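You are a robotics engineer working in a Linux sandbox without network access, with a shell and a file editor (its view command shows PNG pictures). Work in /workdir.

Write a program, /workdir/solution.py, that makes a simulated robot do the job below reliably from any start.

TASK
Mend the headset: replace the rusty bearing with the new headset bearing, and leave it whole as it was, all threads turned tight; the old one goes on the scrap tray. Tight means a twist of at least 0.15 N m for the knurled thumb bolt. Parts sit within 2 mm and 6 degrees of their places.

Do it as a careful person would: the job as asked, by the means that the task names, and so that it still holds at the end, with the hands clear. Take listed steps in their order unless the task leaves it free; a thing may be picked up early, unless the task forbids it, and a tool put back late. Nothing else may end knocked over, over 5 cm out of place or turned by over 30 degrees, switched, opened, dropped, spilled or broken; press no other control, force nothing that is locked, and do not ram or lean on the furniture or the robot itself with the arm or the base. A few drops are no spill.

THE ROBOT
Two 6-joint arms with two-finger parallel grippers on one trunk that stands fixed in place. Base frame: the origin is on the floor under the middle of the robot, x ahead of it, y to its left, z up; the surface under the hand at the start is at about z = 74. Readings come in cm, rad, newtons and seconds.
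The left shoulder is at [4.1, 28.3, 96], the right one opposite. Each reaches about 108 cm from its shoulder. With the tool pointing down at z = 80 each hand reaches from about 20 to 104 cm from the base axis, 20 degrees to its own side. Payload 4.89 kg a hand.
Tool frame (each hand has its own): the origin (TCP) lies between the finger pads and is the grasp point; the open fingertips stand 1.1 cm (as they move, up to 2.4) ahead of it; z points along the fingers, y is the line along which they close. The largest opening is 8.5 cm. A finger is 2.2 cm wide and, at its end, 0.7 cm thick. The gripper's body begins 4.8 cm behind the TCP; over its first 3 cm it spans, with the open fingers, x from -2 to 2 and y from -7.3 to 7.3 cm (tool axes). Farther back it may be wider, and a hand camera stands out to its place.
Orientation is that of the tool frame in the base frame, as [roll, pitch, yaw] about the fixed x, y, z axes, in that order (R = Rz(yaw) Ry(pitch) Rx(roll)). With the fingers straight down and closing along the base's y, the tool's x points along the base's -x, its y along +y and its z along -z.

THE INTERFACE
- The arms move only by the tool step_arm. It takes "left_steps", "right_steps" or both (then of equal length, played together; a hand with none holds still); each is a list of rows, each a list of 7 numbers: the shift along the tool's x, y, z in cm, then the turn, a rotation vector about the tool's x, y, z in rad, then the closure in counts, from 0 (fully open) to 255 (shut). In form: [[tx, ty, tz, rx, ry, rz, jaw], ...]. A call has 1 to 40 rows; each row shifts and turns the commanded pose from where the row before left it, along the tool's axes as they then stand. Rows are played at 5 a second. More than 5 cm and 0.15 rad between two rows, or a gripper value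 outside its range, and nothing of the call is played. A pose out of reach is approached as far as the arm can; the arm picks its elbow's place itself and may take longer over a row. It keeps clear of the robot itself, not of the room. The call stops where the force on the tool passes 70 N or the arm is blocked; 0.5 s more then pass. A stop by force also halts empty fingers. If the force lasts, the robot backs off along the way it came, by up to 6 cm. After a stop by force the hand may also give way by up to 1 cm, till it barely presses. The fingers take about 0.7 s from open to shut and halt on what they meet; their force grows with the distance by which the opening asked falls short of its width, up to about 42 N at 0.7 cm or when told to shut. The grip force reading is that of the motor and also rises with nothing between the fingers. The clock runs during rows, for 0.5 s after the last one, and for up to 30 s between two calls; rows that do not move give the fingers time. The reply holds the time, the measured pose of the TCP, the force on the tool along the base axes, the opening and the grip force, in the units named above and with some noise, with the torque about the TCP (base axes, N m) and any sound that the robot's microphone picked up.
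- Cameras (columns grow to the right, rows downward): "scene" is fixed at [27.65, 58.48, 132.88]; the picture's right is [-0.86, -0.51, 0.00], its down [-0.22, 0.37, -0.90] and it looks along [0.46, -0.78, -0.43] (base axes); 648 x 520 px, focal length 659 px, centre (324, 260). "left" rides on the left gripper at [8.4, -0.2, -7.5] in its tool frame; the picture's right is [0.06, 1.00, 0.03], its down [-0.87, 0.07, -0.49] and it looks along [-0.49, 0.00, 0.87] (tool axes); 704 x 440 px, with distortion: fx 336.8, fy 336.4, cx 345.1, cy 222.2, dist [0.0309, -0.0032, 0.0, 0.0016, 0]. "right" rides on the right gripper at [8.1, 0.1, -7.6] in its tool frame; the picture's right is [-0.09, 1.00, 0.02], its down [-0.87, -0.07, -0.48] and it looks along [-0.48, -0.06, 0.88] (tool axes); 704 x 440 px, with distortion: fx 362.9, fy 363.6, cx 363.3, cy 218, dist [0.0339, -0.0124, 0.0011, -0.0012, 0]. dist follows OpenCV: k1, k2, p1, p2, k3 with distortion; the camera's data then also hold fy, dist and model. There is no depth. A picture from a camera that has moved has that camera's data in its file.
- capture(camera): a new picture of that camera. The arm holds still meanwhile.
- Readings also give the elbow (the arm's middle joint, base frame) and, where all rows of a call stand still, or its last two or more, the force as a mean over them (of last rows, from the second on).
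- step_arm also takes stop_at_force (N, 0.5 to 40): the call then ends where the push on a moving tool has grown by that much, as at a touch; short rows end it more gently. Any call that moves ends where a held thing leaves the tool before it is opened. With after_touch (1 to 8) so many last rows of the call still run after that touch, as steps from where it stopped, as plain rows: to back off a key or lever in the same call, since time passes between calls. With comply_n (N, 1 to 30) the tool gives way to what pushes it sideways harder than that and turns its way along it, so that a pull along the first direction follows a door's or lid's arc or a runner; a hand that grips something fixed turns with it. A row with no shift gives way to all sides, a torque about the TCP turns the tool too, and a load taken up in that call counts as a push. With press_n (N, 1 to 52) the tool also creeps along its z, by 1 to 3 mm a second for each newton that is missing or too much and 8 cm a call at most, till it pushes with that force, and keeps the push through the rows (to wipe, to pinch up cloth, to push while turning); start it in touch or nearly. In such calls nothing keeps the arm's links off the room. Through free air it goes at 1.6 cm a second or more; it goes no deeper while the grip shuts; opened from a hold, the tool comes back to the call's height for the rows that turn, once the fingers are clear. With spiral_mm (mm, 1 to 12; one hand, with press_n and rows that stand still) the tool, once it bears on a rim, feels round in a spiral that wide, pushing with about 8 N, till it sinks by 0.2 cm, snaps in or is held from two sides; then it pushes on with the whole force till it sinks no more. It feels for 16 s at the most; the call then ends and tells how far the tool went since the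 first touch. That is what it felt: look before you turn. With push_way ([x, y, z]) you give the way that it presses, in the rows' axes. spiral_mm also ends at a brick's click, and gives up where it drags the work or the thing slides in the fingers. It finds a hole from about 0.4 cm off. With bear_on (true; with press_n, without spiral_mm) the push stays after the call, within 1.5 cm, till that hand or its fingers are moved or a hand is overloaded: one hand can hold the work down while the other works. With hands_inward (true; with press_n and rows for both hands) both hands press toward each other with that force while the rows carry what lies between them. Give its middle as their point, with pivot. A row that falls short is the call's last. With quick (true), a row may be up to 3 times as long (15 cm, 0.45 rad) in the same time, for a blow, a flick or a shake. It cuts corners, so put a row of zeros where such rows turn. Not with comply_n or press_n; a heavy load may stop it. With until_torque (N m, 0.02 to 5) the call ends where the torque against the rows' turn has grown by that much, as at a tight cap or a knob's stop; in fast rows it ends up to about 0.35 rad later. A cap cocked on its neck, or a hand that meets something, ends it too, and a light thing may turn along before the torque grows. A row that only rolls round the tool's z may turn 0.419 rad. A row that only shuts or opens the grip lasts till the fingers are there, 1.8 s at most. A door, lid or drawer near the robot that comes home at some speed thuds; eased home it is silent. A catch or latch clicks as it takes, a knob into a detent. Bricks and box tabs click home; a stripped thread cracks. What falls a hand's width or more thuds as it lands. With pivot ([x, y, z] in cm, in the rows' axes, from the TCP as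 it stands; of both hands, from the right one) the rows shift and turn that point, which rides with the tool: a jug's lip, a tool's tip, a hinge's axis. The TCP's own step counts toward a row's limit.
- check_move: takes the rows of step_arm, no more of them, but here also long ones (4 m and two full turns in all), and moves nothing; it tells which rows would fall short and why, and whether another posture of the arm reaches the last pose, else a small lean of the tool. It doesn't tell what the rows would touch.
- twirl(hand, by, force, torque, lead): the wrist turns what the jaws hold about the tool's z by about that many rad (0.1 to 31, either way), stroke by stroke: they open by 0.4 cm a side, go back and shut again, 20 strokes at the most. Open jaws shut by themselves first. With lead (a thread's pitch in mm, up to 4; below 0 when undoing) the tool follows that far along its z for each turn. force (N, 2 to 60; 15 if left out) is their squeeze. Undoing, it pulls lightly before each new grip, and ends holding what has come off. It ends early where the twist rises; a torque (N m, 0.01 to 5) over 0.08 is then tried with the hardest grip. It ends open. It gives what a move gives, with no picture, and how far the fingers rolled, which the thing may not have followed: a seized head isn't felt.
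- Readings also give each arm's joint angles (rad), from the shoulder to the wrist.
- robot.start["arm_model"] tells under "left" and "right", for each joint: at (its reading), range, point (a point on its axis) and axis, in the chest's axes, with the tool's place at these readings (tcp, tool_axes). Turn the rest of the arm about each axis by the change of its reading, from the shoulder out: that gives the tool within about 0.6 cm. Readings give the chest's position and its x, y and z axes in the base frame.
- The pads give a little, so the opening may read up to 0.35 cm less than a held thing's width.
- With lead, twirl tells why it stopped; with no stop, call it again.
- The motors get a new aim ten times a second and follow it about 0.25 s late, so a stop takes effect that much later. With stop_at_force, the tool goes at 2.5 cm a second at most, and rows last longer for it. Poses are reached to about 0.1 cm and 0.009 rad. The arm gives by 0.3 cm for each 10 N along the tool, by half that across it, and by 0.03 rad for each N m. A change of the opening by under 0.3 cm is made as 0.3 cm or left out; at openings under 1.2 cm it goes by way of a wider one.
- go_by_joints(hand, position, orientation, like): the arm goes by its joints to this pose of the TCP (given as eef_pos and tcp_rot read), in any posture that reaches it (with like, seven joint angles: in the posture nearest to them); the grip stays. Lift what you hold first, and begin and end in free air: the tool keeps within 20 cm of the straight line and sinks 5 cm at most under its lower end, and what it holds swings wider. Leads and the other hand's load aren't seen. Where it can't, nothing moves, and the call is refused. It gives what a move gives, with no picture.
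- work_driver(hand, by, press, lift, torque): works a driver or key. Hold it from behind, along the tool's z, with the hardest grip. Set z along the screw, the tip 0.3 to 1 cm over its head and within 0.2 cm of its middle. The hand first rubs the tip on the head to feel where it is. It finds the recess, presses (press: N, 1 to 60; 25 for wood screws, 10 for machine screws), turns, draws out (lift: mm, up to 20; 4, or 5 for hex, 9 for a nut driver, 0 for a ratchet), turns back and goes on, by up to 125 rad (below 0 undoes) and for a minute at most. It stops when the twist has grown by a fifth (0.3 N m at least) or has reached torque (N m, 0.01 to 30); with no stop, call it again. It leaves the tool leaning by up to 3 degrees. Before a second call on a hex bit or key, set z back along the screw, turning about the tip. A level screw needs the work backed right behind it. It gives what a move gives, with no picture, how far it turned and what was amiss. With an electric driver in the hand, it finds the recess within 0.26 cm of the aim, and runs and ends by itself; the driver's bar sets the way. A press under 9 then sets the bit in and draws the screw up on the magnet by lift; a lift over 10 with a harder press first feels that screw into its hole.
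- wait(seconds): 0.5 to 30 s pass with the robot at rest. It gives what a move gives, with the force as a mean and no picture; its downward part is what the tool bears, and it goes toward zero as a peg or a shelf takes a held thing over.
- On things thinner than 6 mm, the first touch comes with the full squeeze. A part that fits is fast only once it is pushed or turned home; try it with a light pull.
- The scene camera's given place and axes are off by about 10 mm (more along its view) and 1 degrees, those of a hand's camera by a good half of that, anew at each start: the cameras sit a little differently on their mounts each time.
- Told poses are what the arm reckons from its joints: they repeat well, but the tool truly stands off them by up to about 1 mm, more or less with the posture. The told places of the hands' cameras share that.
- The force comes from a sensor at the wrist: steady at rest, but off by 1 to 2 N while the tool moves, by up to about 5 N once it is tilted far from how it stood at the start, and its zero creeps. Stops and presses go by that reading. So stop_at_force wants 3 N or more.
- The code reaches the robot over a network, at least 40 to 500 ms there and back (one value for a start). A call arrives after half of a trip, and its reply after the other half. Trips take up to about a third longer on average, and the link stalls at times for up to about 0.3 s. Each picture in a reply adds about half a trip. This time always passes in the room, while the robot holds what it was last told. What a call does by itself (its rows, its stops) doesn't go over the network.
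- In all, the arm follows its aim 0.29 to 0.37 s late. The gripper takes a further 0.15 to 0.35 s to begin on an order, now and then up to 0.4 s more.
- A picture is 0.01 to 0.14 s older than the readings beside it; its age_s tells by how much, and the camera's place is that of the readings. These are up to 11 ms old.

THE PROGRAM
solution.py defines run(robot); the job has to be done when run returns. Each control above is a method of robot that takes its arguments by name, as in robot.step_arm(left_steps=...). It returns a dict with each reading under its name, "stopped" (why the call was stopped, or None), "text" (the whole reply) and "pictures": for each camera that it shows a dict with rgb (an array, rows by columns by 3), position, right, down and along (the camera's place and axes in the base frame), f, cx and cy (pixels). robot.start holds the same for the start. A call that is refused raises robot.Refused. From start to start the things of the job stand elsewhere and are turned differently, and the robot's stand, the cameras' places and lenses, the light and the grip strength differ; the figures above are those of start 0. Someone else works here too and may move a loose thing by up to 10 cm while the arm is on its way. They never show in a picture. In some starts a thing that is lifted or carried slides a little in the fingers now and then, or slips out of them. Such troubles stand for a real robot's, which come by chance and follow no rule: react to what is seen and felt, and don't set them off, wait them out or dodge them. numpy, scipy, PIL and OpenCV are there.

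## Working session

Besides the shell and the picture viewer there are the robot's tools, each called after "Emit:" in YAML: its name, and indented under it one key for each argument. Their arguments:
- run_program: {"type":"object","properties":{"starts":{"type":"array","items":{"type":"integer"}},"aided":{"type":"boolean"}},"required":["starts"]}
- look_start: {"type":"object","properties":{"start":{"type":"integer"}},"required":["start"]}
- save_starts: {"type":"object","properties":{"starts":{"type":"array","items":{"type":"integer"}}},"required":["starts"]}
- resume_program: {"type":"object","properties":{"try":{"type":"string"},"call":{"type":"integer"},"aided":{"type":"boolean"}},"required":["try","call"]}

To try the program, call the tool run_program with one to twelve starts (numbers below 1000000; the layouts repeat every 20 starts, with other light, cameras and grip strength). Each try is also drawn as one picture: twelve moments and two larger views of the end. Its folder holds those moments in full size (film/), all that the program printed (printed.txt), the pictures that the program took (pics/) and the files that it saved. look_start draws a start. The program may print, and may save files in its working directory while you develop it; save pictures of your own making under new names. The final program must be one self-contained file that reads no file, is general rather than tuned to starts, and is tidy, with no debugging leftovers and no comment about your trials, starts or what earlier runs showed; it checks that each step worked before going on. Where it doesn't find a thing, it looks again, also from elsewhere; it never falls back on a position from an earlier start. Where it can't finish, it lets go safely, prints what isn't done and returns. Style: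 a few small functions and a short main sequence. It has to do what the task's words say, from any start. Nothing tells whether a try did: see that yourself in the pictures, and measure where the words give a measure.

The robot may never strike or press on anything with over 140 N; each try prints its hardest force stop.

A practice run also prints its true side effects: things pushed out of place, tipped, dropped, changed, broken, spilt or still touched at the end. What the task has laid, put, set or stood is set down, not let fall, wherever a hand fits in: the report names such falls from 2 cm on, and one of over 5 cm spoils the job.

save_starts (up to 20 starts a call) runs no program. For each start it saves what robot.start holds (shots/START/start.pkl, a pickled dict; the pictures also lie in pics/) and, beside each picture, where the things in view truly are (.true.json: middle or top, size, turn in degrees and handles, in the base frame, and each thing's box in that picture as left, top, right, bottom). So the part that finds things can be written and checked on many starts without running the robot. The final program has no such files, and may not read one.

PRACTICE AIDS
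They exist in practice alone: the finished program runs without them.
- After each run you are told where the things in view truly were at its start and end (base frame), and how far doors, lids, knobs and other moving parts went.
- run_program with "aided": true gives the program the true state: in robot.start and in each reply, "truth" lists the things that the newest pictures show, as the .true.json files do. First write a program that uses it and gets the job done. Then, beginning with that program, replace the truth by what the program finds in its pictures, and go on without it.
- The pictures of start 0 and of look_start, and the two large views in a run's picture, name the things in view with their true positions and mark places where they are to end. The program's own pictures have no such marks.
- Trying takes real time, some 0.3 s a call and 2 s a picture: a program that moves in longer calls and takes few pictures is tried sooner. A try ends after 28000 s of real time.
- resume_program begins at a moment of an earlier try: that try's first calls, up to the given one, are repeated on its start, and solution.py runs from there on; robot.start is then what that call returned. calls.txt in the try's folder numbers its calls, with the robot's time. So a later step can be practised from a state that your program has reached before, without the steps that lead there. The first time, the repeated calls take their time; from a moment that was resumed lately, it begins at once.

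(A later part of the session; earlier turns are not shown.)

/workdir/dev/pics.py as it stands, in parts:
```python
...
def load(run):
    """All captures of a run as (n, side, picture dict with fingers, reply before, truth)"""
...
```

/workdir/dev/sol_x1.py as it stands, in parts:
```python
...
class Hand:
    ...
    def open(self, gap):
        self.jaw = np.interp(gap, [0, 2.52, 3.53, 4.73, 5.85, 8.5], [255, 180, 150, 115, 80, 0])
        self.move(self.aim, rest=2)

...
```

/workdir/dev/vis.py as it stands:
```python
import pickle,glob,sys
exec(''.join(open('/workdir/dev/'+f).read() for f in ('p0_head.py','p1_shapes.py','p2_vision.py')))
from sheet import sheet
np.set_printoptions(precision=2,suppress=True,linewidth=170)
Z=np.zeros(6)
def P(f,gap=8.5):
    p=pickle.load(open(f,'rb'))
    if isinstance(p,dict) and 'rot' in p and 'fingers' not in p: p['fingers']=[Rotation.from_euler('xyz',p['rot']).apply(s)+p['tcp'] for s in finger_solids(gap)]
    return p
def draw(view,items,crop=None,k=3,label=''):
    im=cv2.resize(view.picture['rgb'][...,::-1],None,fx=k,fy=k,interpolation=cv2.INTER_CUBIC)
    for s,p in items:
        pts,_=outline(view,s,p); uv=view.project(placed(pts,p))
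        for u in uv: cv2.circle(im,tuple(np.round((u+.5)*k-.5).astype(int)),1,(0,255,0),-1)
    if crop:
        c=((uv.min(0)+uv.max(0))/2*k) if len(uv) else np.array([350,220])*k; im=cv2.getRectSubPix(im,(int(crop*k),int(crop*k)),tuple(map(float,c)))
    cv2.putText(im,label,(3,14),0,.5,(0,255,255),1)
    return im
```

```bash
cd /workdir/dev; cat p3_hand.py p4_job.py; cat build.sh resume.py ev.py p9_log.py
```

```text
# ---------------------------------------------------------------- moving

class Trouble(Exception):
    """A step did not work."""


def need(condition, complaint):
    if not condition:
        raise Trouble(complaint)


UP = np.array([0.0, 0.0, 1.0])


def unit(vector):
    return vector / np.linalg.norm(vector)


def apart(one, other):
    return np.linalg.norm(one[:2] - other[:2])


def turn_between(axes, other_axes):
    return Rotation.from_matrix(axes.T @ other_axes).as_rotvec()


def tool_axes(heading, lean=0.0):
    """Fingers down and leaning toward the heading, with the camera behind them."""
    return spin(heading, -lean) @ np.diag([-1.0, 1, -1])


def too_flat(axes):
    return axes[2, 2] > -0.6


class Hand:
    """One arm, with what it knows of the bench."""

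    def __init__(self, robot, side, home, places):
        self.robot, self.side, self.home = robot, side, np.array(home)
        self.places, self.other = places, None  # the pose of each part, and the other hand that shares them
        self.stand = self.board = None  # their poses as this arm reckons them
        self.fix, self.balance = np.zeros(6), np.ones(3)  # corrections of the camera's place and colours
        self.heading = self.jaw = 0.0
        self.load = self.foot = self.load_axes = None  # the held part, its foot in the tool's axes, how to carry it
        self.note(robot.start)

    def note(self, reply):
        """Read the measured pose (place, axes); the commanded one (aim, aim_axes) is taken to be the same."""
        self.reply = reply
        self.aim = self.place = np.array(reply[self.side + '_eef_pos'])
        self.aim_axes = self.axes = Rotation.from_euler('xyz', reply[self.side + '_tcp_rot']).as_matrix()
        self.gap = reply[self.side + '_finger_gap']

    def step(self, rows, **options):
        rows = [[*map(float, row), float(self.jaw)] for row in rows]
        self.note(self.robot.step_arm(**{self.side + '_steps': rows}, **options))
        if self.load and (self.gap < self.load.width - 0.3 or 'left the tool' in str(self.reply['stopped'])):
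            part, foot = self.load, self.place + self.axes @ self.foot
            self.miss(part, foot, part.seat if apart(foot, self.stand) < 1 else 0, 'slipped out of the hand')

    def miss(self, part, place, height, complaint):
        """Open the fingers, and note where to seek a part that is not between them."""
        self.places[part] = np.r_[place[:2], self.stand[2] + height, self.stand[3]]
        self.set_gap(part.width + 1.4)
        raise Trouble(f'the {part.shape.name} {complaint}')

    def move(self, place, axes=None, speed=18.0, rest=0, **stop):
        """Go there in a straight line at speed cm/s; false if the hand was stopped or fell short."""
        start, start_axes = self.aim, self.aim_axes
        axes = start_axes if axes is None else axes
        way, turn = place - start, turn_between(start_axes, axes)
        count = int(max(np.linalg.norm(way) * 5 / speed, np.linalg.norm(turn) / 0.14)) + 1
        rows = [[*Rotation.from_rotvec(-turn * i / count).apply(way @ start_axes) / count, *turn / count]
                for i in range(count)] + [[0] * 6] * rest
        for first in range(0, len(rows), 40):
            self.step(rows[first:first + 40], **stop)
            if self.reply['stopped']:
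                place = start + way * ((self.place - start) @ way) / max(way @ way, 1e-9)
                break
        if np.linalg.norm(place - self.place) > 0.7 or np.abs(axes - self.axes).max() > 0.04:
            return False
        # Half of what the hand misses is put down to the aim, so that later moves make up for it.
        self.aim, self.aim_axes = (place + self.place) / 2, Rotation.from_matrix([axes, self.axes]).mean().as_matrix()
        return not self.reply['stopped']

    def to_height(self, z, speed=8.0, **stop):
        return self.move(np.r_[self.aim[:2], z], speed=speed, **stop)

    def feel(self, z):
        """Sink slowly toward z; true if the hand or its load touched something."""
        return not self.to_height(z, 0.45, stop_at_force=4)

    def ease(self, place, axes=None):
        """Come down on a place gently, the last part in short steps for the sake of precision."""
        return all(self.move(place + height * UP, axes, 2.5, stop_at_force=6) for height in (0.4, 0.2, 0))

    def press(self, force, rows, **options):
        self.step([[0] * 6] * rows, press_n=force, push_way=(-UP @ self.aim_axes).tolist(), **options)

    def bulk(self, place, axes):
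        """The middles and radii of balls that fill the hand and the wrist's joints at this pose."""
        wrist, outward = place - 24.2 * axes[:, 2], np.sign(self.home[1])
        across = unit(np.cross(UP, wrist - [5, 28.3 * outward, 0]))
        back = unit(np.cross(across, axes[:, 2]))
        joints = wrist + np.array([6 * back, 13 * back, 10 * back + 12 * outward * across])
        balls = hand_balls(self.gap)
        return np.vstack([balls[:, :3] @ axes.T + place, joints]), np.r_[balls[:, 3], 5, 5, 5.5]

    def reaches(self, place, axes):
        above = np.r_[place[:2], self.stand[2] + CLEAR + 3]
        rows = np.array([[*(above - self.place) @ self.axes, *turn_between(self.axes, axes), self.jaw],
                         [*(place - above) @ axes, 0, 0, 0, self.jaw]])
        return 'fall short' not in self.robot.check_move(**{self.side + '_steps': rows.tolist()})['text']

    def travel(self, place, axes, **stop):
        """Rise clear of the headset, cross over and come down on the place."""
        hang = -(axes @ self.foot)[2] if self.load else 3
        level = max(self.stand[2] + CLEAR + hang, min(self.aim[2], place[2]))
        need(self.aim[2] > level - 0.2 or self.to_height(level), f'the {self.side} hand cannot rise')
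        wrist = self.reply[self.side + '_joint angles'][-1]
        if abs(wrist + turn_between(self.axes, axes)[2]) > 2.9:  # the wrist has to go the other way round
            self.move(self.aim, self.aim_axes @ spin(-np.degrees(wrist)))
        across = self.move(np.r_[place[:2], max(level, place[2])], axes, rest=1)
        return across and (place[2] >= level or self.move(place, axes, rest=1, **stop))

    def withdraw(self):
        need(self.travel(self.home, tool_axes(0)), f'the {self.side} hand cannot get out of the way')

    def set_gap(self, gap):
        self.load, self.jaw = None, np.interp(gap, [0, 2.52, 3.53, 4.73, 5.85, 8.5], [255, 180, 150, 115, 80, 0])
        self.move(self.aim, rest=2)

    def hold(self, part, foot, load_axes):
        """Shut the fingers on the part, whose foot is at this place."""
        self.set_gap(0)
        LOG('hold', part.shape.name, (foot - self.place) @ self.axes, self.gap)
        if not -0.3 < self.gap - part.width < 0.08:
            self.miss(part, foot, 0, 'was not gripped')
        self.load, self.foot, self.load_axes = part, (foot - self.place) @ self.axes * [1, 0, 1], load_axes

    def let_go(self, width):
        self.set_gap(width + 1)
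        self.to_height(self.aim[2] + 3)

    def look(self, hidden=()):
        picture = self.robot.capture(camera=self.side)['pictures'][self.side]
        fingers = [solid @ self.axes.T + self.place for solid in finger_solids(self.gap)]
        return View({**picture, 'rgb': picture['rgb'] * self.balance, 'hidden': [*fingers, *hidden]}, self.fix)

    def look_from(self, place, axes, hidden=()):
        self.move(np.array(place, float), axes, rest=2)
        return self.look(hidden)


# ---------------------------------------------------------------- finding things

def feel_top(hand, top, gap, reach):
    """By how much a thing stands higher than top, as felt with the fingertips at this opening."""
    place = top + fingertip(gap) * UP
    hand.set_gap(gap)
    need(hand.move(place + reach * UP, speed=2.5, stop_at_force=6) and hand.feel(place[2] - reach),
         'the top of the headset is not where it was expected')
    return hand.place[2] - place[2]


def survey(hand, stand, aside, lean, headings):
    """Calibrate the hand's camera on the headset and fix the stand's pose; gives a wide view of the bench."""
    views = [hand.look_from(stand[:3] + [*aside, 39], tool_axes(0, lean))]
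    views += [hand.look_from(stand[:3] + (BOLT_TOP + 9) * UP, tool_axes(heading)) for heading in headings]
    pictures = [view.picture for view in views]
    _, seen, share = calibrate(pictures, stand, False)
    need(share > 0.5, 'the headset is not in the pictures')
    stand = np.r_[seen[:2], stand[2:]]
    stand[2] += feel_top(hand, stand[:3] + BOLT_TOP * UP, 0, 2.2)
    hand.let_go(4.8)
    hand.fix, stand, share = calibrate(pictures, stand, True)
    need(share > 0.5, 'the pictures of the headset do not agree')
    views = [View(picture, hand.fix) for picture in pictures]
    hand.stand = max((stand + [0, 0, 0, turn] for turn in (0, 90, -90, -180)), key=lambda pose: sum(
        len(edges(view, part.shape, pose + [0, 0, part.seat, 0], 2)[0])
        for view in views for part in (BAR_STEM, HEAD_TUBE)))
    steel = views[0].colours(views[0].project(placed(lathe((0.7, BOLT_TOP)), stand))).mean(0)
    hand.balance = hand.balance * steel.mean() / steel
    LOG('balance', hand.balance)
    LOG('survey', hand.fix, hand.stand, share)
    return views[0]


def find_headset(hand):
    """Find the fork stand and its board, looking from several places if need be."""
    for x, y in [(52, -14), (42, -28), (58, 0), (42, -4), (60, -34)]:
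        view = hand.look_from([x, y, 116], tool_axes(0))
        stand, share = refine(view, PLATE, next(scan(view, PLATE, np.array([x + 8, y, 75.2, -90]), 25, 0.3)))
        with suppress(Trouble):
            need(share > 0.3, 'the fork stand is not in view')
            view = survey(hand, stand, (-4, (y + 14) / 3 - 4), -12, (0, 150, 75))
            hand.board, share = fit(view, BOARD, [np.r_[hand.stand[:3], -90]], 8, 0.5)
            LOG('board', hand.board, share)
            if share > 0.4:
                return
    raise Trouble('the headset and its board were not found')


def seat_of(hand, part):
    return hand.stand + [0, 0, part.seat, 0]


def rest_of(hand, part):
    return np.r_[placed(part.rest, hand.board), hand.stand[3]]


def on_fork(hand, pose):
    return pose[2] > hand.stand[2] + 4 and apart(pose, hand.stand) < 1.5


def others(hand, shape):
    """The solids of the fork and of all parts but this one, each filled down to its foot."""
    return [placed(solid, hand.stand) for solid in FORK] + [
        placed(np.vstack([solid, solid * [1, 1, 0]]), pose)
        for part, pose in hand.places.items() if part.shape.solids is not shape.solids for solid in part.shape.solids]


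def roomy(hand, shape, stances):
    """The first stance, led by the tool's place and axes, that is in reach and keeps the hand off other things."""
    solids = [*others(hand, shape), placed(PLATE.solids[0], hand.stand), *(placed(s, hand.board) for s in GROUND)]
    hulls = [ConvexHull(solid).equations for solid in solids]
    for place, axes, *more in stances:
        balls, radii = hand.bulk(place, axes)
        room = min(((balls @ faces[:, :3].T + faces[:, 3]).max(1) - radii).min() for faces in hulls)
        if room > 0 and not too_flat(axes) and hand.reaches(place, axes):
            return place, axes, *more
    raise Trouble(f'there is no room for the hand at the {shape.name}')


TURNS = sorted(range(-165, 166, 15), key=abs)


def altitude(hand, pose):
    """The height of a pose over the plate, the board or the table, whichever is under it."""
    for shape, base in ((PLATE, hand.stand), (BOARD, hand.board)):
        if (abs((pose[:3] - base[:3]) @ spin(base[3])) < shape.solids[0].max(0))[:2].all():
            return pose[2] - hand.stand[2] - shape.height
    return pose[2] - hand.stand[2] - TABLE


def recognise(hand, shape, guess, reach, enough):
    """Poses that fit a new picture, the likeliest first: as guessed, or anyhow on the table, board or plate."""
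    view, cell = hand.look(others(hand, shape)), 0.1 + reach / 500
    fits = [(*fit(view, shape, [guess], reach, cell), 0)]
    for look, lift, play, *tilt in [(shape, 0, 0.5), *FALLEN]:
        if look.name == shape.name and fits[0][1] < 0.88:
            guesses = [np.r_[guess[:2], hand.stand[2] + z + lift, guess[3], tilt] for z in (TABLE, 0, PLATE.height)]
            pose, share = fit(view, look, guesses, reach + 2, cell, lambda p: abs(altitude(hand, p) - lift) < play)
            fits.append((pose, share, play / 5))  # the more play, the easier a fit by chance
    LOG('see', reach, shape.name, *(np.r_[pose, share] for pose, share, _ in fits), TRUE(hand, shape))
    return [pose for pose, share, _ in sorted(fits, key=lambda found: found[2] - found[1]) if share > enough]


def sightings(hand, shape, guess):
    """Poses at which the thing seems to be, as seen from one high place after another."""
    for aside in ([0, 0], [8, 6], [-9, 0], [0, -14], [0, 12]):
        hand.travel(np.r_[(guess[:2] + 2 * hand.stand[:2]) / 3 + aside, hand.stand[2] + 29], tool_axes(hand.heading))
        yield from recognise(hand, shape, guess, 24, 0.5)


def locate(hand, shape, guess):
    """The pose of a thing as seen from close by, or None; if it is not at the guess, it is sought all around."""
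    choices = [tool_axes(hand.heading + turn, lean) for lean, turn in product((0, 20, LEAN), TURNS)]
    for near in chain([guess], sightings(hand, shape, guess)):
        with suppress(Trouble):
            near = np.r_[near[:2], guess[2:]]
            tips = near[:3] + (shape.height + 4) * UP
            place, axes = roomy(hand, shape, [(tips - 2.1 * axes[:, 2], axes) for axes in choices])
            need(hand.travel(place + 0.5 * UP, axes, stop_at_force=8), 'the way down is not free')
            for pose in recognise(hand, shape, near, 2.5, 0.62):
                return pose
    return None


def find(hand, part):
    """Note where a part is that has left the fork; one that was lost near the steerer may have slid down it."""
    last = hand.places[part]
    if len(last) > 4:
        last = np.r_[last[:2], hand.stand[2:]]
    pose = None if on_fork(hand, last) else locate(hand, part.shape, last)
    need(pose is not None or apart(last, hand.stand) < 3, f'the {part.shape.name} was not found')
    hand.places[part] = seat_of(hand, part) if pose is None else pose
    return hand.places[part]


def follow_stand(hand):
    """Take it into account if the stand has been nudged."""
    hand.travel(hand.stand[:3] + 27 * UP, tool_axes(hand.heading))
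    pose, share = refine(hand.look(), PLATE, hand.stand)
    LOG('follow', pose - hand.stand, share)
    if share > 0.5 and apart(pose, hand.stand) > 0.12:
        hand.stand = pose


def twist_of(hand, part):
    """By how much a part on the fork is turned out of line, as seen from both its sides."""
    above = hand.stand[:3] + (BOLT_TOP + 9) * UP
    hand.travel(above, tool_axes(hand.heading))
    views = [hand.look_from(above, tool_axes(heading)) for heading in (150, 0)]
< truncated lines 306-391 >
...0, 12, 18) if ledges else (0,):
        if force:
            hand.press(force, 8)
        if hand.place[2] > home[2] + 0.8:
            hand.to_height(home[2] + 0.5, 2.5, stop_at_force=8)
        need(hand.feel(home[2] - 1), f'nothing was felt under the {part.shape.name}')
        LOG('down', part.shape.name, force, hand.place - home, TRUTH(hand, part))
        if hand.place[2] < home[2] + slack:
            hand.places[part] = target
            return hand.let_go(part.width)
    raise Trouble(f'the {part.shape.name} does not go home')


def put_aside(hand):
    """Set down at its rest whatever the hand still holds."""
    if hand.load:
        put(hand, rest_of(hand, hand.load), hand.load.rest_ledges)


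def hand_over(left, right):
    """Pass a part that the left hand holds by its underside to the right hand, which takes it by its top."""
    part, top, axes = left.load, np.array([51, 2, left.stand[2] + 37]), tool_axes(50, 90)
    offer = tool_axes(230, 90) @ spin(-90) @ tool_axes(left.heading).T @ left.load_axes
    foot = top + part.shape.height * axes[:, 2]
    place = foot - (part.hold - 0.1 + fingertip(part.width)) * axes[:, 2]
    right.set_gap(part.width + 1.4)
    need(left.travel(top - offer @ left.foot, offer) and right.travel(place - 8 * axes[:, 2], axes)
         and right.move(place, axes, 2.5, 1, stop_at_force=8), 'the hands do not meet')
    right.hold(part, foot, tool_axes(right.heading))
    left.set_gap(part.width + 1.4)
    left.move(left.aim - 8 * offer[:, 2])


def turn_over(left, right, spot):
    """Turn the part that the right hand holds upside down, by way of this spot."""
    part = right.load
    put(right, spot, ())
    right.withdraw()
    with suppress(Trouble):
        if upended(pick_up(left, part)):
            hand_over(left, right)
    if left.load:
        right.withdraw()
        put(left, spot, ())
    left.withdraw()


def take(hand, part):
    """Get the part into the hand, the right way up; false if it lay or is held in an unusual way."""
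    pose, spot = pick_up(hand, part), np.r_[placed(FREE_SPOT, hand.board), 0]
    if upended(pose):
        turn_over(hand.other, hand, spot)
    elif too_flat(hand.load_axes):  # it cannot be stood up in this grip: lay it where there is room for a better one
        hand.load_axes = tool_axes(hand.heading)
        put(hand, spot, ())
    return len(pose) == 4 and np.allclose(hand.load_axes, tool_axes(hand.heading, part.lean))


def shift(hand, part, target_of, ledges):
    """Bring the part to its target; after a mishap, find it again and begin with a fresh grip."""
    for attempt in range(7):
        try:
            if attempt:
                put_aside(hand)
                follow_stand(hand)
            need(hand.load or take(hand, part), f'the {part.shape.name} is not held straight')
            return put(hand, target_of(hand, part), ledges)
        except Trouble as trouble:
            complaint = str(trouble)
            LOG('TROUBLE', complaint, TRUTH(hand, part))
    raise Trouble(complaint)


def park(hand, part):
    shift(hand, part, rest_of, part.rest_ledges)


def mount(hand, part):
    shift(hand, part, seat_of, part.ledges)


def align(hand, part):
    """Turn a part on the fork till it is in line with the stand."""
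    for _ in range(4):
        twist = twist_of(hand, part)
        if abs(twist) < 2.5:
            return
        grip(hand, part, seat_of(hand, part) + [0, 0, 0, twist])
        hand.move(hand.aim, hand.load_axes, rest=1)
        hand.let_go(part.width)
    raise Trouble(f'the {part.shape.name} does not stay in line')


# ---------------------------------------------------------------- the steps of the job

def look_around(left, right):
    """Let each hand learn where the headset is, and note where its parts are."""
    left.move(left.home, tool_axes(0))
    find_headset(right)
    right.heading = right.stand[3] + 180
    right.places.update({part: seat_of(right, part) for part in (THUMB_BOLT, *STACK, OLD_BEARING)})
    guess = rest_of(right, THUMB_BOLT) + [0, 0, *THUMB_BOLT.rest_ledges, 0]
    hole = locate(right, HOLDER, guess)
    need(hole is not None and np.linalg.norm(hole - guess) < 2, 'the holder for the thumb bolt was not found')
    left.board = right.board = right.board + hole - guess
    right.withdraw()
    survey(left, right.stand, (6, 14), 0, (40, -110, -35))
    left.heading = -22
    left.withdraw()


def twirl_bolt(hand, by, **options):
    """Centre the fingers on the thumb bolt and twirl it; gives why that stopped, and how far it went in rad."""
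    hand.set_gap(4)
    need(hand.ease(seat_of(hand, THUMB_BOLT)[:3] + (THUMB_BOLT.hold + fingertip(THUMB_BOLT.width)) * UP),
         'the fingers do not get round the thumb bolt')
    hand.note(hand.robot.twirl(hand=hand.side, by=by, force=30, lead=float(np.sign(by)), **options))
    LOG('twirl', hand.reply['stopped'], hand.reply['fingers rolled'], hand.reply['strokes'], TRUTH(hand, THUMB_BOLT))
    return hand.reply['stopped'] or '', abs(hand.reply['fingers rolled'])


def undo_bolt(hand, thread=35.5):
    """Undo the thumb bolt, whose thread is this many rad long, and draw it out."""
    hand.travel(hand.stand[:3] + (BOLT_TOP + 4) * UP, tool_axes(hand.heading))
    seat = seat_of(hand, THUMB_BOLT)[:3]
    for _ in range(8):
        why, rolled = twirl_bolt(hand, -25)
        thread -= rolled
        if 'come off' in why or thread < 0:
            with suppress(Trouble):  # if the bolt is lost here, it is sought when it is to be parked
                hand.hold(THUMB_BOLT, seat + (0.5 if 'come off' in why else 0.05) * UP, tool_axes(hand.heading))
                if not hand.to_height(hand.aim[2] + 2.5, 1, stop_at_force=18):
                    continue
            return
    raise Trouble('the thumb bolt does not come off')


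def strip_fork(hand):
    for part in (THUMB_BOLT, *STACK):
        park(hand, part)
    hand.withdraw()


def scrap_old_bearing(hand):
    """Carry the rusty bearing to the tray, till it is seen to lie there."""
    def tray_floors():
        return (tray + [0, 0, 0.4, 0] for tray in sightings(hand, TRAY, hand.stand + [30, 15, TABLE, 0]))

    for _ in range(7):
        floor = next(tray_floors(), None)
        need(floor is not None, 'the scrap tray was not found')
        with suppress(Trouble):
            if not hand.load:
                take(hand, OLD_BEARING)
            put(hand, floor, ())
        if not hand.load and any(apart(pose, floor) < 3.5 for floor in tray_floors()
                                 for pose in recognise(hand, SCRAPPED, floor, 3, 0.45)):
            return
    raise Trouble('the rusty bearing is not on the scrap tray')


def change_bearing(hand):
    """Scrap the rusty bearing, once the new one has been seen, and seat the new one in its place."""
    guess = hand.stand + [19, 14, 0.8, 0]
    new = next(sightings(hand, BEARING, guess), None)
    need(new is not None, 'the new bearing was not found')
    hand.places[NEW_BEARING] = np.r_[new[:2], guess[2:]]
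    scrap_old_bearing(hand)
    mount(hand, NEW_BEARING)
    hand.withdraw()


def press_tube_home(hand):
    """The head tube is a push fit on the bearing: press on its top with the fingertips."""
    top = seat_of(hand, BEARING_COVER)[:3]
    for force in (30, 40, 50, 50, None):
        proud = feel_top(hand, top, 3.6, 0.9)
        LOG('tube top', proud, hand.gap, TRUTH(hand, HEAD_TUBE))
        if proud < 0.14:
            return hand.to_height(hand.aim[2] + 1)
        need(force, 'the head tube does not go home on the bearing')
        hand.press(force, 15)
        hand.to_height(hand.aim[2] + 1.2 + 0.06 * force, rest=2)  # the arm first springs back


def build_up(hand):
    mount(hand, HEAD_TUBE)
    press_tube_home(hand)
    follow_stand(hand)
    mount(hand, BEARING_COVER)
    mount(hand, SPACER_RING)
    align(hand, HEAD_TUBE)
    for part in (BAR_STEM, TOP_CAP, THUMB_BOLT):
        mount(hand, part)
    align(hand, BAR_STEM)


def tighten_bolt(hand):
    """Screw the thumb bolt in till it no longer turns, and feel that its head is as low as it was."""
    hand.travel(hand.stand[:3] + (BOLT_TOP + 4) * UP, tool_axes(hand.heading))
    for _ in range(9):
        why, rolled = twirl_bolt(hand, 25, torque=0.3)
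        if 'torque' in why and rolled < 2:
            hand.let_go(THUMB_BOLT.width)
            proud = feel_top(hand, hand.stand[:3] + BOLT_TOP * UP, 0, 0.9)
            LOG('top', proud)
            hand.to_height(hand.aim[2] + 1)
            if proud < 0.13:
                return
    raise Trouble('the thumb bolt is not tight')


def check_alignment(hand):
    for part in (BAR_STEM, HEAD_TUBE):
        need(abs(twist_of(hand, part)) < 6, f'the {part.shape.name} is out of line')


def stand_down(hand):
    """Set down whatever the hand still holds, open it and take it out of the way."""
    with suppress(Trouble, hand.robot.Refused):
        put_aside(hand)
    with suppress(Trouble, hand.robot.Refused):
        if hand.load:
            hand.to_height(hand.stand[2], stop_at_force=6)
        hand.set_gap(max(hand.gap, 6))
        if hand.stand is not None:
            hand.withdraw()


def run(robot):
    places = {}
    left, right = Hand(robot, 'left', (42, 30, 112), places), Hand(robot, 'right', (42, -48, 112), places)
    left.other, right.other = right, left
    steps = [(look_around, left, right), (undo_bolt, right), (strip_fork, right), (change_bearing, left),
             (build_up, right), (tighten_bolt, right), (check_alignment, right)]
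    try:
        while steps:
            step, *hands = steps[0]
            step(*hands)
            del steps[0]
        print('The headset is mended.')
    except (Trouble, robot.Refused) as trouble:
        undone = ', '.join(step.__name__.replace('_', ' ') for step, *_ in steps)
        print(f'The headset is not mended: {trouble}. Not done: {undone}.')
    stand_down(left)
    stand_down(right)
cd /workdir; cat dev/p0_head.py dev/p1_shapes.py dev/p2_vision.py dev/p3_hand.py dev/p4_job.py > solution.py
if [ "$1" = final ]; then sed -i '/^ *LOG(/d' solution.py; else cat dev/p9_log.py >> solution.py; fi
if [ "$1" = drop ]; then cat dev/p8_drop.py >> solution.py; fi
python3 -c "import solution"; rm -rf __pycache__; date
"""usage: resume.py RUN CALL 'python body' -> appends a preamble that restores the state from the log"""
import sys,re,pickle,numpy as np
run,call,body=sys.argv[1],int(sys.argv[2]),sys.argv[3]
L=open(f'/workdir/runs/{run}/log.txt').read().split('\n')
v=lambda l:[[float(x) for x in m.split()] for m in re.findall(r'(?<!T)\[(.*?)\]',l)]
sv=[v(l) for l in L if ' survey ' in l]; board=v([l for l in L if ' board ' in l][-1])[0]; hole=v([l for l in L if 'bolt holder' in l][0])[0]
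open('/workdir/solution.py','a').write(f'''

undo_bolt = strip_fork = change_bearing = build_up = tighten_bolt = check_alignment = lambda hand: None
def look_around(left, right):
    (right.fix, right.stand), (left.fix, left.stand) = [map(np.array, s) for s in {sv}]
    right.heading, left.heading = right.stand[3] + 180, -22
    right.board = np.array({board})
    right.board[:2] += np.array({hole})[:2] - rest_of(right, THUMB_BOLT)[:2]
    left.board = right.board
    left.jaw = right.jaw = 80
    right.balance, left.balance = map(np.array, {[v(l)[0] for l in L if ' balance ' in l][-2:]})
    import dataclasses
    def flip(part, spot):
        take(right, part)
        axes, top = tool_axes(230, 90) @ spin(-90), np.array([51, 2, left.stand[2] + 37])
        left.set_gap(part.width + 1.4)
        right.travel(top - tool_axes(50, 90) @ (right.foot - [0, 0, part.shape.height]), tool_axes(50, 90))
        place = top - (0.07 + fingertip(part.width)) * axes[:, 2]
        left.travel(place - 7 * axes[:, 2], axes); left.move(place, axes, 2.5, 1)
        left.hold(part, top, tool_axes(left.heading)); right.set_gap(part.width + 1.4); right.move(right.aim + 8 * axes[:, 2]); right.withdraw()
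        put(left, np.r_[placed(spot, left.board), 0], ()); left.withdraw()
        LOG('FLIPPED', part.shape.name)
    places = right.places
    places.update({{part: seat_of(right, part) for part in (THUMB_BOLT, *STACK, OLD_BEARING)}})
    def parked(*parts): places.update({{part: rest_of(right, part) for part in parts}})
    def lost(hand, part): places[part] = np.r_[hand.place[:2], hand.stand[2:]]
    {body}
''')
import pickle,sys,numpy as np
def show(run,a,b,side=None):
    ev=pickle.load(open(f'runs/{run}/events.pkl','rb'))
    for e in ev:
        if a<=e[0]<=b:
            n,name,kw,r,_=e
            s=side or ('left' if 'left_steps' in kw or kw.get('hand')=='left' or kw.get('camera')=='left' else 'right')
            rows=kw.get(s+'_steps')
            k={k:v for k,v in kw.items() if not k.endswith('_steps') and k not in('hand','camera')}
            d=''
            if rows: R=np.array(rows); d=f'{len(R)}r {np.round(R[:,:6].sum(0),2).tolist()} j{R[-1,6]:.0f}'
            print(n,r.get('clock'),name,s[0],d,k,r.get(s+'_eef_pos'),r.get(s+'_contact_force'),r.get(s+'_moment'),r.get(s+'_finger_gap'),(r.get('stopped') or '')[:150])
if __name__=='__main__': show(sys.argv[1],int(sys.argv[2]),int(sys.argv[3]))


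import pickle as _pickle
_events, _lines, _count = [], [], [0]
def LOG(*a):
    np.set_printoptions(precision=2, suppress=True, linewidth=200)
    _lines.append(f'{_count[0]} ' + ' '.join(f'{x:.2f}' if isinstance(x, float) else str(x) for x in a))
class _Logged:
    def __init__(s, robot): s._r = robot; s.start = robot.start; s.Refused = robot.Refused
    def __getattr__(s, name):
        def call(**kw):
            r = getattr(s._r, name)(**kw); _count[0] += 1
            _events.append((_count[0], name, kw, {k: v for k, v in r.items() if k != 'pictures'}, {c: {k: v for k, v in p.items() if k != 'rgb'} for c, p in r.get('pictures', {}).items()}))
            return r
        return call
_run = run
def run(robot):
    try:
        _run(_Logged(robot))
    finally:
        _pickle.dump(_events, open('events.pkl', 'wb')); open('log.txt', 'w').write('\n'.join(_lines) + '\n')
_TRUE = {'top cap': 'top cap', 'stem': 'handlebar stem', 'spacer': 'headset spacer', 'bearing cover': 'bearing cover', 'head tube': 'head tube', 'new bearing': 'headset bearing', 'rusty bearing': 'rusty', 'thumb bolt': 'knurled'}
def TRUTH(hand, part):
    return ' '.join(f"T{t.get('centre')} y{t.get('yaw'):.0f} t{t.get('tilt')}".replace(', ', ',') for t in hand.reply.get('truth', []) if t['name'].startswith(_TRUE[part.shape.name]))
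def TRUE(hand, shape):
    ts = _events[-1][3].get('truth', [])
    return ' '.join(f"T{t.get('centre')} y{t.get('yaw'):.0f} t{t.get('tilt')}".replace(', ', ',') for t in ts if t['name'].startswith(_TRUE.get(shape.name, shape.name)))
_need = need
def need(condition, complaint):
    if not condition: LOG('NEED', complaint)
    _need(condition, complaint)
def ANGLES(axes, hand):
    return np.round([np.degrees(np.arctan2(-axes[0, 1], axes[1, 1])) - hand.heading, np.degrees(np.arcsin(-axes[2, 0]))])
```

```bash
cd /workdir/dev; grep -n "def twist_of" p4_job.py; sed -n '/^def twist_of/,/^def put_aside/p' p4_job.py
```

```text
146:def twist_of(hand, part):
def twist_of(hand, part):
    """By how much a part on the fork is turned out of line, as seen from both its sides."""
    above = hand.stand[:3] + (BOLT_TOP + 9) * UP
    hand.travel(above, tool_axes(hand.heading))
    views = [hand.look_from(above, tool_axes(heading)) for heading in (150, 0)]
    fits = [max((refine(view, part.shape, seat_of(hand, part) + [0, 0, 0, turn]) for turn in range(-24, 25, 8)),
                key=lambda found: found[1]) for view in views]
    LOG('twist', part.shape.name, *(np.r_[pose - seat_of(hand, part), share] for pose, share in fits))
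    need(min(share for _, share in fits) > 0.2, f'the {part.shape.name} is not seen on the fork')
    return np.mean([pose[3] for pose, _ in fits]) - hand.stand[3]


# ---------------------------------------------------------------- handling the parts

def grips(hand, part, pose):
    """Ways to take the part, the usual one first: the tool's place and axes, and the axes to carry it level."""
    hold = part.shape.height - 0.07 if upended(pose) else part.hold
    keyed, frame, turns = part.shape.period > 0, spin(hand.heading), TURNS
    if keyed or aslant(pose):
        frame, turns = spin(*pose[3:]) @ spin(180), (0, 180, -20, 20)
    by_rim = product([part.shape.height - 0.55], LEANS, TURNS) if keyed else ()  # over what sticks out of it
    for height, lean, turn in chain(product([hold], (part.lean, *LEANS), turns), by_rim):
        axes = frame @ tool_axes(turn, lean)
        x, z = (0.95, 0.12 * bool(lean)) if abs(lean) <= LEAN else (0.7, -0.7)  # leaning pads grip with a corner
        place = placed([0, 0, height], pose) - axes @ [x * np.sign(lean), 0, fingertip(part.width) + z]
        yield place, axes, tool_axes(hand.heading + turn * keyed, lean)


def grip(hand, part, pose):
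    """Bring the open fingers round the part and shut them."""
    hand.set_gap(part.width + 1.4)
    ways = grips(hand, part, pose)
    place, axes, load_axes = next(ways) if on_fork(hand, pose) else roomy(hand, part.shape, ways)
    if apart(place, hand.aim) > 2.5 or np.abs(axes - hand.axes).max() > 0.3:
        need(hand.travel(place + 5 * UP, axes), f'the {part.shape.name} is out of reach')
    hand.ease(place, axes)
    LOG('grip', part.shape.name, ANGLES(axes, hand), hand.place - place)
    need(np.linalg.norm(hand.place - place) < 0.5, f'the fingers do not get round the {part.shape.name}')
    hand.hold(part, pose[:3] - upended(pose) * part.shape.height * UP, load_axes)


def pick_up(hand, part):
    """Find the part, grip it and lift it a little; gives the pose in which it lay."""
    pose = find(hand, part)
    grip(hand, part, pose)
    if not hand.to_height(hand.aim[2] + 1.5, 1.5, stop_at_force=22):
        hand.let_go(part.width)
        raise Trouble(f'the {part.shape.name} does not lift')
    return pose


SEARCH = [radius * np.array([np.cos(a), np.sin(a), 0]) for radius, count in ((0, 1), (0.11, 6), (0.22, 12), (0.33, 18))
          for a in np.arange(count) * 2 * np.pi / count]


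def pass_ledge(hand, ledge, axes, depth):
    """Get the held part to this depth under the place of the hand at which it can catch.

    A part in a firm grip is rubbed round on the ledge; any other is lifted and tried a little aside.
    """
    part = hand.load
    for aside in SEARCH[:2] if part.firm else SEARCH:
        hand.ease(ledge + aside + 0.25 * UP, axes)
        before = np.inf
        while before - hand.place[2] > 0.04 and ledge[2] - hand.place[2] < depth:
            before = hand.place[2]
            hand.feel(ledge[2] - depth - 0.3)
        LOG('ledge', part.shape.name, hand.place - ledge, TRUTH(hand, part))
        ledge = np.r_[ledge[:2], max(ledge[2], hand.place[2] - 0.1)]  # a part that has slid in the grip meets it early
        if part.firm and ledge[2] - hand.place[2] < depth:
            hand.press(10, 3, spiral_mm=4)
            LOG('spiral', part.shape.name, hand.place - ledge, TRUTH(hand, part))
        if ledge[2] - hand.place[2] >= depth:
            return
        need(ledge[2] - hand.place[2] < 0.3, f'the {part.shape.name} is cocked')
        hand.to_height(ledge[2] + 0.8, 3)
    raise Trouble(f'the {part.shape.name} does not go on')


def put(hand, target, ledges):
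    """Carry the held part to the target, lower it past the ledges till it bears, and let go."""
    part = hand.load
    slack = part.slack if on_fork(hand, target) else max(part.shape.height - part.hold, 0.6)  # as far as it can slide
    ways = [(target[:3] - axes @ hand.foot, axes) for axes in (spin(turn) @ hand.load_axes for turn in TURNS)]
    home, axes = ways[0] if on_fork(hand, target) else roomy(hand, part.shape, ways)
    if apart(home, hand.place) > 1 or np.abs(axes - hand.axes).max() > 0.1:
        need(hand.travel(home + (max(ledges, default=2) + 1.5) * UP, axes), 'the place is out of reach')
    for ledge in ledges:
        if hand.place[2] - home[2] > max(ledge - 0.7, slack):
            pass_ledge(hand, home + ledge * UP, axes, min(0.7, ledge - slack))
    for force in (0, 12, 18) if ledges else (0,):
        if force:
            hand.press(force, 8)
        if hand.place[2] > home[2] + 0.8:
            hand.to_height(home[2] + 0.5, 2.5, stop_at_force=8)
        need(hand.feel(home[2] - 1), f'nothing was felt under the {part.shape.name}')
        LOG('down', part.shape.name, force, hand.place - home, TRUTH(hand, part))
        if hand.place[2] < home[2] + slack:
            hand.places[part] = target
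            return hand.let_go(part.width)
    raise Trouble(f'the {part.shape.name} does not go home')


def put_aside(hand):
```

```bash
cd /workdir; python3 dev/ev.py 027_start200 1 26; ls runs/027_start200 runs/027_start200/film; ls runs/027_start200/pics | head
```

```text
1 None check_move r 2r [1.83, 6.6, 16.88, -0.0, -0.0, 0.52] j80 {} None None None None 
2 881.9 step_arm r 5r [3.05, 6.05, 1.49, -0.0, -0.0, 0.52] j80 {} [40.0, -20.99, 99.88] [-0.2, -0.2, 0.4] [0.04, -0.02, 0.0] 5.8 
3 888.8 step_arm r 6r [0.0, -0.03, 14.93, 0.0, -0.0, 0.0] j80 {'stop_at_force': 8} [40.06, -20.98, 84.9] [-0.1, 0.0, 0.4] [0.02, 0.0, 0.01] 5.8 
4 None capture r  {} None None None None 
5 899.3 step_arm r 3r [0.0, 0.0, 0.0, 0.0, 0.0, 0.0] j98 {} [40.06, -20.98, 84.91] [-0.1, 0.4, 0.4] [-0.06, 0.0, 0.01] 5.32 
6 None check_move r 2r [5.89, 0.36, 1.18, 0.11, -0.48, 0.46] j98 {} None None None None 
7 902.2 step_arm r 10r [-0.01, -0.0, -14.9, 0.0, 0.0, 0.0] j98 {} [40.02, -20.97, 99.79] [-0.2, 0.1, -0.2] [-0.02, -0.02, -0.01] 5.32 
8 904.1 step_arm r 6r [-2.45, 0.86, 0.44, 0.11, -0.48, 0.46] j98 {} [41.62, -18.83, 99.75] [-0.9, 0.4, 1.5] [-0.13, 0.03, -0.08] 5.32 
9 905.9 step_arm r 5r [6.17, 0.01, 11.64, -0.0, -0.0, -0.0] j98 {} [41.62, -18.82, 86.57] [-0.7, 0.6, 1.7] [-0.16, 0.06, -0.08] 5.32 
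10 908.6 step_arm r 10r [2.15, -0.01, 4.05, 0.0, 0.0, -0.0] j98 {'stop_at_force': 6} [41.66, -18.83, 82.09] [-0.9, 0.6, 1.6] [-0.16, 0.04, -0.08] 5.32 
11 909.5 step_arm r 1r [0.12, -0.0, 0.21, 0.0, 0.0, -0.0] j98 {'stop_at_force': 6} [41.64, -18.82, 81.88] [-1.0, 0.1, 2.1] [-0.1, 0.07, -0.06] 5.32 
12 910.5 step_arm r 1r [0.12, -0.01, 0.21, 0.0, 0.0, -0.0] j98 {'stop_at_force': 6} [41.64, -18.81, 81.77] [-0.5, 0.8, 6.6] [-0.03, 0.1, -0.08] 5.32 
13 912.7 step_arm r 3r [0.0, 0.0, 0.0, 0.0, 0.0, 0.0] j255 {} [41.63, -18.8, 81.97] [-2.3, -0.4, 11.9] [0.05, 0.06, -0.09] 3.88 
14 914.6 step_arm r 6r [-0.7, 0.01, -1.32, 0.0, 0.0, 0.0] j255 {'stop_at_force': 22} [41.67, -18.77, 83.15] [-1.1, 0.6, 0.2] [-0.14, 0.0, -0.1] 3.88 
15 None check_move r 2r [9.52, -2.44, -2.23, 0.15, -0.01, 0.28] j255 {} None None None None 
16 None check_move r 2r [9.49, -2.38, -2.22, 0.28, -0.01, 0.52] j255 {} None None None None 
17 None check_move r 2r [9.53, -2.52, -2.24, 0.03, -0.0, 0.05] j255 {} None None None None 
18 None check_move r 2r [9.45, -2.32, -2.19, 0.4, -0.01, 0.75] j255 {} None None None None 
19 918.5 step_arm r 13r [-9.32, 0.07, -17.64, 0.0, 0.0, 0.0] j255 {} [41.62, -18.73, 103.1] [-0.6, 0.7, -0.2] [-0.14, 0.04, -0.1] 3.88 
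20 920.9 step_arm r 8r [6.68, -5.37, -3.59, 0.4, -0.0, 0.75] j255 {} [33.58, -23.9, 103.18] [0.3, -1.4, 0.3] [0.18, 0.15, 0.02] 3.88 
21 922.4 step_arm r 7r [8.9, -0.0, 16.78, -0.0, 0.0, 0.0] j255 {} [33.67, -23.96, 91.35] [0.1, -1.3, 1.9] [0.16, 0.16, 0.04] 0.0 stopped in row 4 (right hand): the held thing left the tool; the commanded pose is now the measured one
22 924.5 step_arm r 3r [0.0, 0.0, 0.0, 0.0, 0.0, 0.0] j98 {} [33.65, -23.96, 91.34] [0.0, -1.1, 1.6] [0.12, 0.14, 0.03] 5.28 
23 926.5 step_arm r 6r [-3.98, 0.01, -7.47, 0.0, 0.0, 0.0] j98 {} [33.6, -23.97, 99.82] [-0.6, -1.3, 1.0] [0.13, 0.01, 0.04] 5.28 
24 930.2 step_arm r 15r [-11.56, -1.25, 1.85, -0.45, 0.34, -1.79] j98 {} [46.82, -20.92, 101.33] [-0.6, 0.3, 0.3] [-0.06, -0.09, -0.01] 5.28 
25 None capture r  {} None None None None 
26 None check_move r 2r [6.44, 11.61, 16.97, 0.0, -0.0, -0.0] j98 {} None None None None 
runs/027_start200:
calls.txt
events.pkl
film
film.png
log.txt
pics
printed.txt
solution.py

runs/027_start200/film:
00_0s.png
01_32s.png
02_68s.png
03_166s.png
04_342s.png
05_470s.png
06_593s.png
07_827s.png
08_1020s.png
09_1266s.png
10_1751s.png
11_1851s.png
372_right.json
372_right.png
394_right.json
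394_right.png
398_right.json
398_right.png
401_right.json
401_right.png
404_right.json
404_right.png
```

View /workdir/runs/027_start200/film.png

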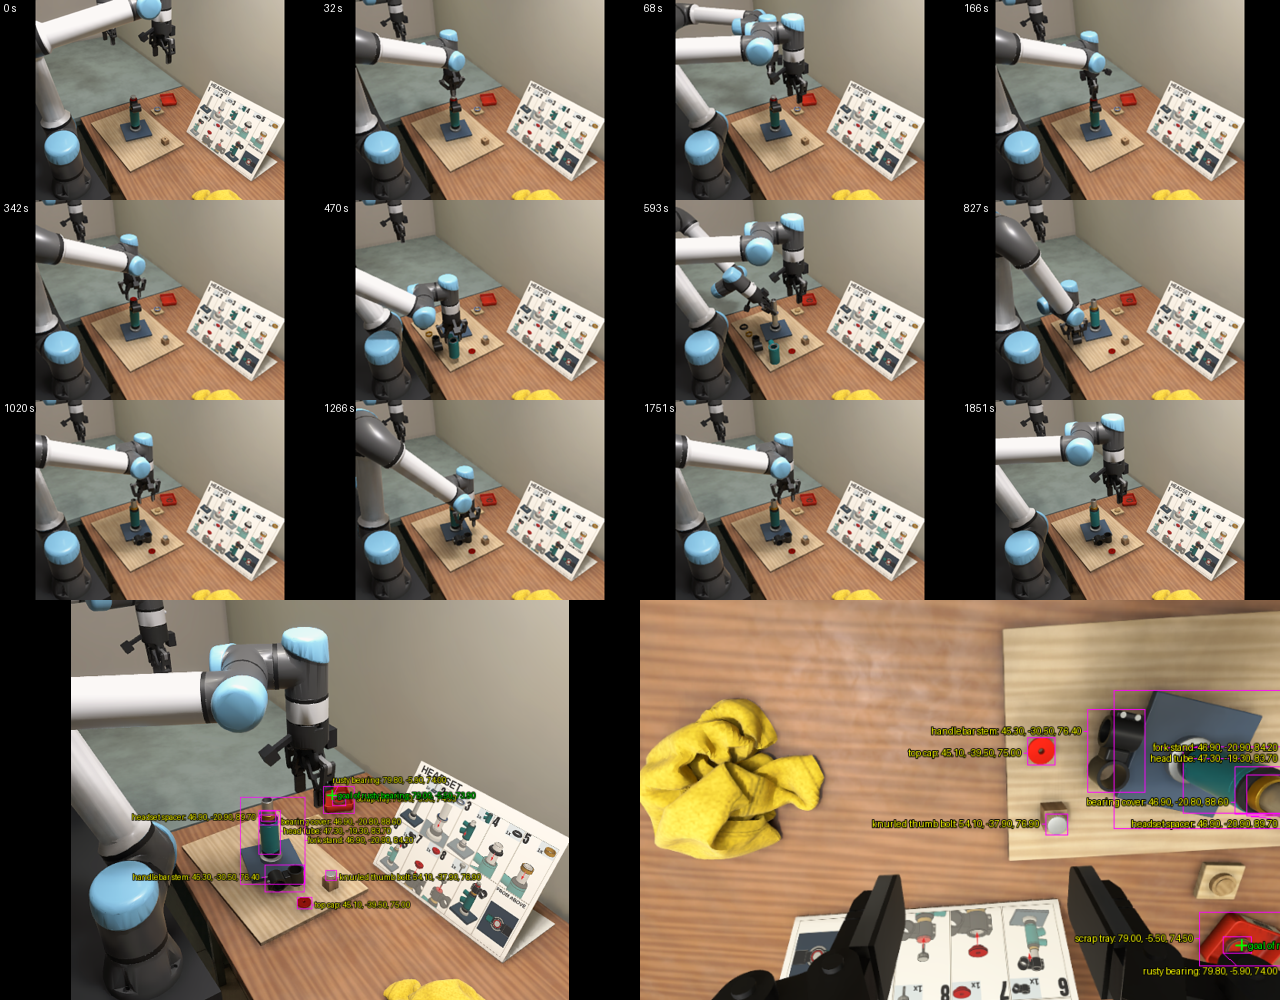

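```bash
cd /workdir; ls runs/027_start200/pics | head -80 | tr '\n' ' '; python3 - <<'E'
import pickle
ev=pickle.load(open('runs/027_start200/events.pkl','rb'))
for e in ev:
    if e[0] in (15,16,17,18,21): print(e[0], e[3]['text'][:900]); print()
E
```

```text
372_right.json 372_right.png 394_right.json 394_right.png 398_right.json 398_right.png 401_right.json 401_right.png 404_right.json 404_right.png 406_right.json 406_right.png 410_right.json 410_right.png 416_right.json 416_right.png 419_right.json 419_right.png 423_right.json 423_right.png 429_right.json 429_right.png 432_right.json 432_right.png 434_right.json 434_right.png 438_right.json 438_right.png 442_right.json 442_right.png 444_right.json 444_right.png 446_right.json 446_right.png 450_right.json 450_right.png 456_right.json 456_right.png 459_right.json 459_right.png 463_right.json 463_right.png 469_right.json 469_right.png 472_right.json 472_right.png 474_right.json 474_right.png 478_right.json 478_right.png 481_right.json 481_right.png 484_right.json 484_right.png 486_right.json 486_right.png 490_right.json 490_right.png 495_right.json 495_right.png 499_right.json 499_right.png 503_right.json 503_right.png 508_right.json 508_right.png 511_right.json 511_right.png 514_right.json 514_right.png 518_right.json 518_right.png 521_right.json 521_right.png 523_right.json 523_right.png 525_right.json 525_right.png 529_right.json 529_right.png 15 right hand would fall short: row 2 (row 2: the arm would meet the robot's body; short by 8.8 cm and 0.0 rad; another posture of the arm reaches the last pose)

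16 right hand would fall short: row 2 (row 2: the arm would meet the robot's body; short by 3.9 cm and 0.0 rad; no clear posture reaches the last pose from here; it does with the tool turned by [-0.227, 0.052, -0.122] rad about the base axes)

17 right hand would fall short: row 2 (row 2: the arm would meet the robot's body; short by 11.2 cm and 0.0 rad; another posture of the arm reaches the last pose)

18 every row is in reach

21 clock: 922.4
left_eef_pos: [42.09, 29.98, 111.96]
left_tcp_rot: [-3.142, 0.002, 3.14]
left_contact_force: [-0.7, 0.5, 0.8]
left_moment: [-0.08, -0.09, -0.01]
left_finger_gap: 5.04
left_grasp_force: 0.1
left_joint angles: [-0.038, -0.326, 0.0, 1.901, 1.576, 1.571, -0.04]
left_elbow: [-7.59, 40.8, 136.21]
right_eef_pos: [33.67, -23.96, 91.35]
right_tcp_rot: [3.14, 0.49, 2.614]
right_contact_force: [0.1, -1.3, 1.9]
right_moment: [0.16, 0.16, 0.04]
right_finger_gap: 0.0
right_grasp_force: 20.5
right_joint angles: [0.459, -0.274, 0.0, 2.606, 2.62, 1.974, 0.927]
right_elbow: [-4.59, -46.5, 136.92]
right joints allow a turn about the tool's z of: [2.094, -3.84]
chest position: [0.01, 0.01, 95.99]
chest axes: [[1.0, 0.0, -0.0001], [0.0, 1.0, 0.0], [0.0001, 0.0, 1.0]]
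heard: thud
stopped in row 4 (right hand): the held thing left the tool; the commanded pose is now the measured one
```

```bash
cd /workdir; python3 - <<'E'
from PIL import Image
ims=[Image.open(f'runs/027_start200/pics/{n}_right.png') for n in (372,410,416,419)]
w,h=ims[0].size
o=Image.new('RGB',(2*w,2*h))
for i,m in enumerate(ims): o.paste(m,((i%2)*w,(i//2)*h))
o.save('tmp/a.png')
E
cat dev/pics.py dev/replay.py
```

```text
import pickle,glob,json,re
from vis import *
def load(run):
    """All captures of a run as (n, side, picture dict with fingers, reply before, truth)"""
    ev=pickle.load(open(f'/workdir/runs/{run}/events.pkl','rb'))
    files=sorted((f for f in glob.glob(f'/workdir/runs/{run}/pics/*.png') if '/000_' not in f),key=lambda f:int(f.split('/')[-1].split('_')[0]))
    out=[];k=0
    for n,name,kw,r,cams in ev:
        if name!='capture': last=r; continue
        s=kw['camera']; p=dict(cams[s]); p['rgb']=cv2.imread(files[k])[...,::-1].copy(); k+=1
        A=Rotation.from_euler('xyz',last[s+'_tcp_rot']).as_matrix()
        p['fingers']=p['hidden']=[q@A.T+last[s+'_eef_pos'] for q in finger_solids(last[s+'_finger_gap'])]
        out.append((n,s,p,last,{t['name']:t for t in r.get('truth',[])}))
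    return out
def surveys(run):
    o=[]
    for l in open(f'/workdir/runs/{run}/log.txt'):
        if ' survey ' in l: o.append([np.array([float(x) for x in m.split()]) for m in re.findall(r'\[(.*?)\]',l)])
    return o
"""offline: run solution.py against the recorded replies of a try; stops where the calls diverge"""
import sys,glob,pickle,re,io,contextlib; sys.path.insert(0,'/workdir'); sys.dont_write_bytecode=True
import numpy as np, cv2
class Diverged(BaseException): pass
class Robot:
    class Refused(Exception): pass
    def __init__(s,run):
        s.ev=pickle.load(open(f'/workdir/runs/{run}/events.pkl','rb')); s.i=0
        files=sorted((f for f in glob.glob(f'/workdir/runs/{run}/pics/*.png') if '/000_' not in f),key=lambda f:int(f.split('/')[-1].split('_')[0]))
        s.files=dict(zip([e[0] for e in s.ev if e[1]=='capture'],files)); s.start=s.ev[0][3]
    def __getattr__(s,name):
        def call(**kw):
            if s.i>=len(s.ev): raise Diverged('end')
            n,nm,k,r,cams=s.ev[s.i]
            if nm!=name or set(k)!=set(kw): raise Diverged(f'call {n}: {name} {list(kw)} for {nm} {list(k)}')
            for key in k:
                if key.endswith('_steps') and n>2:
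                    a,b=np.array(k[key]),np.array(kw[key])
                    if np.abs(a[:,:6].sum(0)-b[:,:6].sum(0)).max()>0.7 or a[-1,6]!=b[-1,6]: raise Diverged(f'call {n}: rows {np.round(b[:,:6].sum(0),2)} for {np.round(a[:,:6].sum(0),2)}')
            s.i+=1
            return {**r,'pictures':{c:{**p,'rgb':cv2.imread(s.files[n])[...,::-1].copy()} for c,p in cams.items()}}
        return call
def one(run):
    import solution as s
    s._events.clear(); s._lines.clear(); s._count[0]=0; out=io.StringIO()
    try:
        with contextlib.redirect_stdout(out): s._run(s._Logged(Robot(run)))
        end=out.getvalue().strip()
    except Diverged as d: end=f'diverged {d}'
    open(f'/workdir/tmp/replay_{run}.txt','w').write('\n'.join(s._lines)+'\n')
    return f'{run} {end[:110]} | {s._lines[-1][:110] if s._lines else ""}'
if __name__=='__main__':
    from multiprocessing import Pool
    runs=[r.split('/')[-1] for a in sys.argv[1:] for r in sorted(glob.glob(f'/workdir/runs/{a}*'))]
    for l in Pool(2).imap(one,runs): print(l,flush=True)
```

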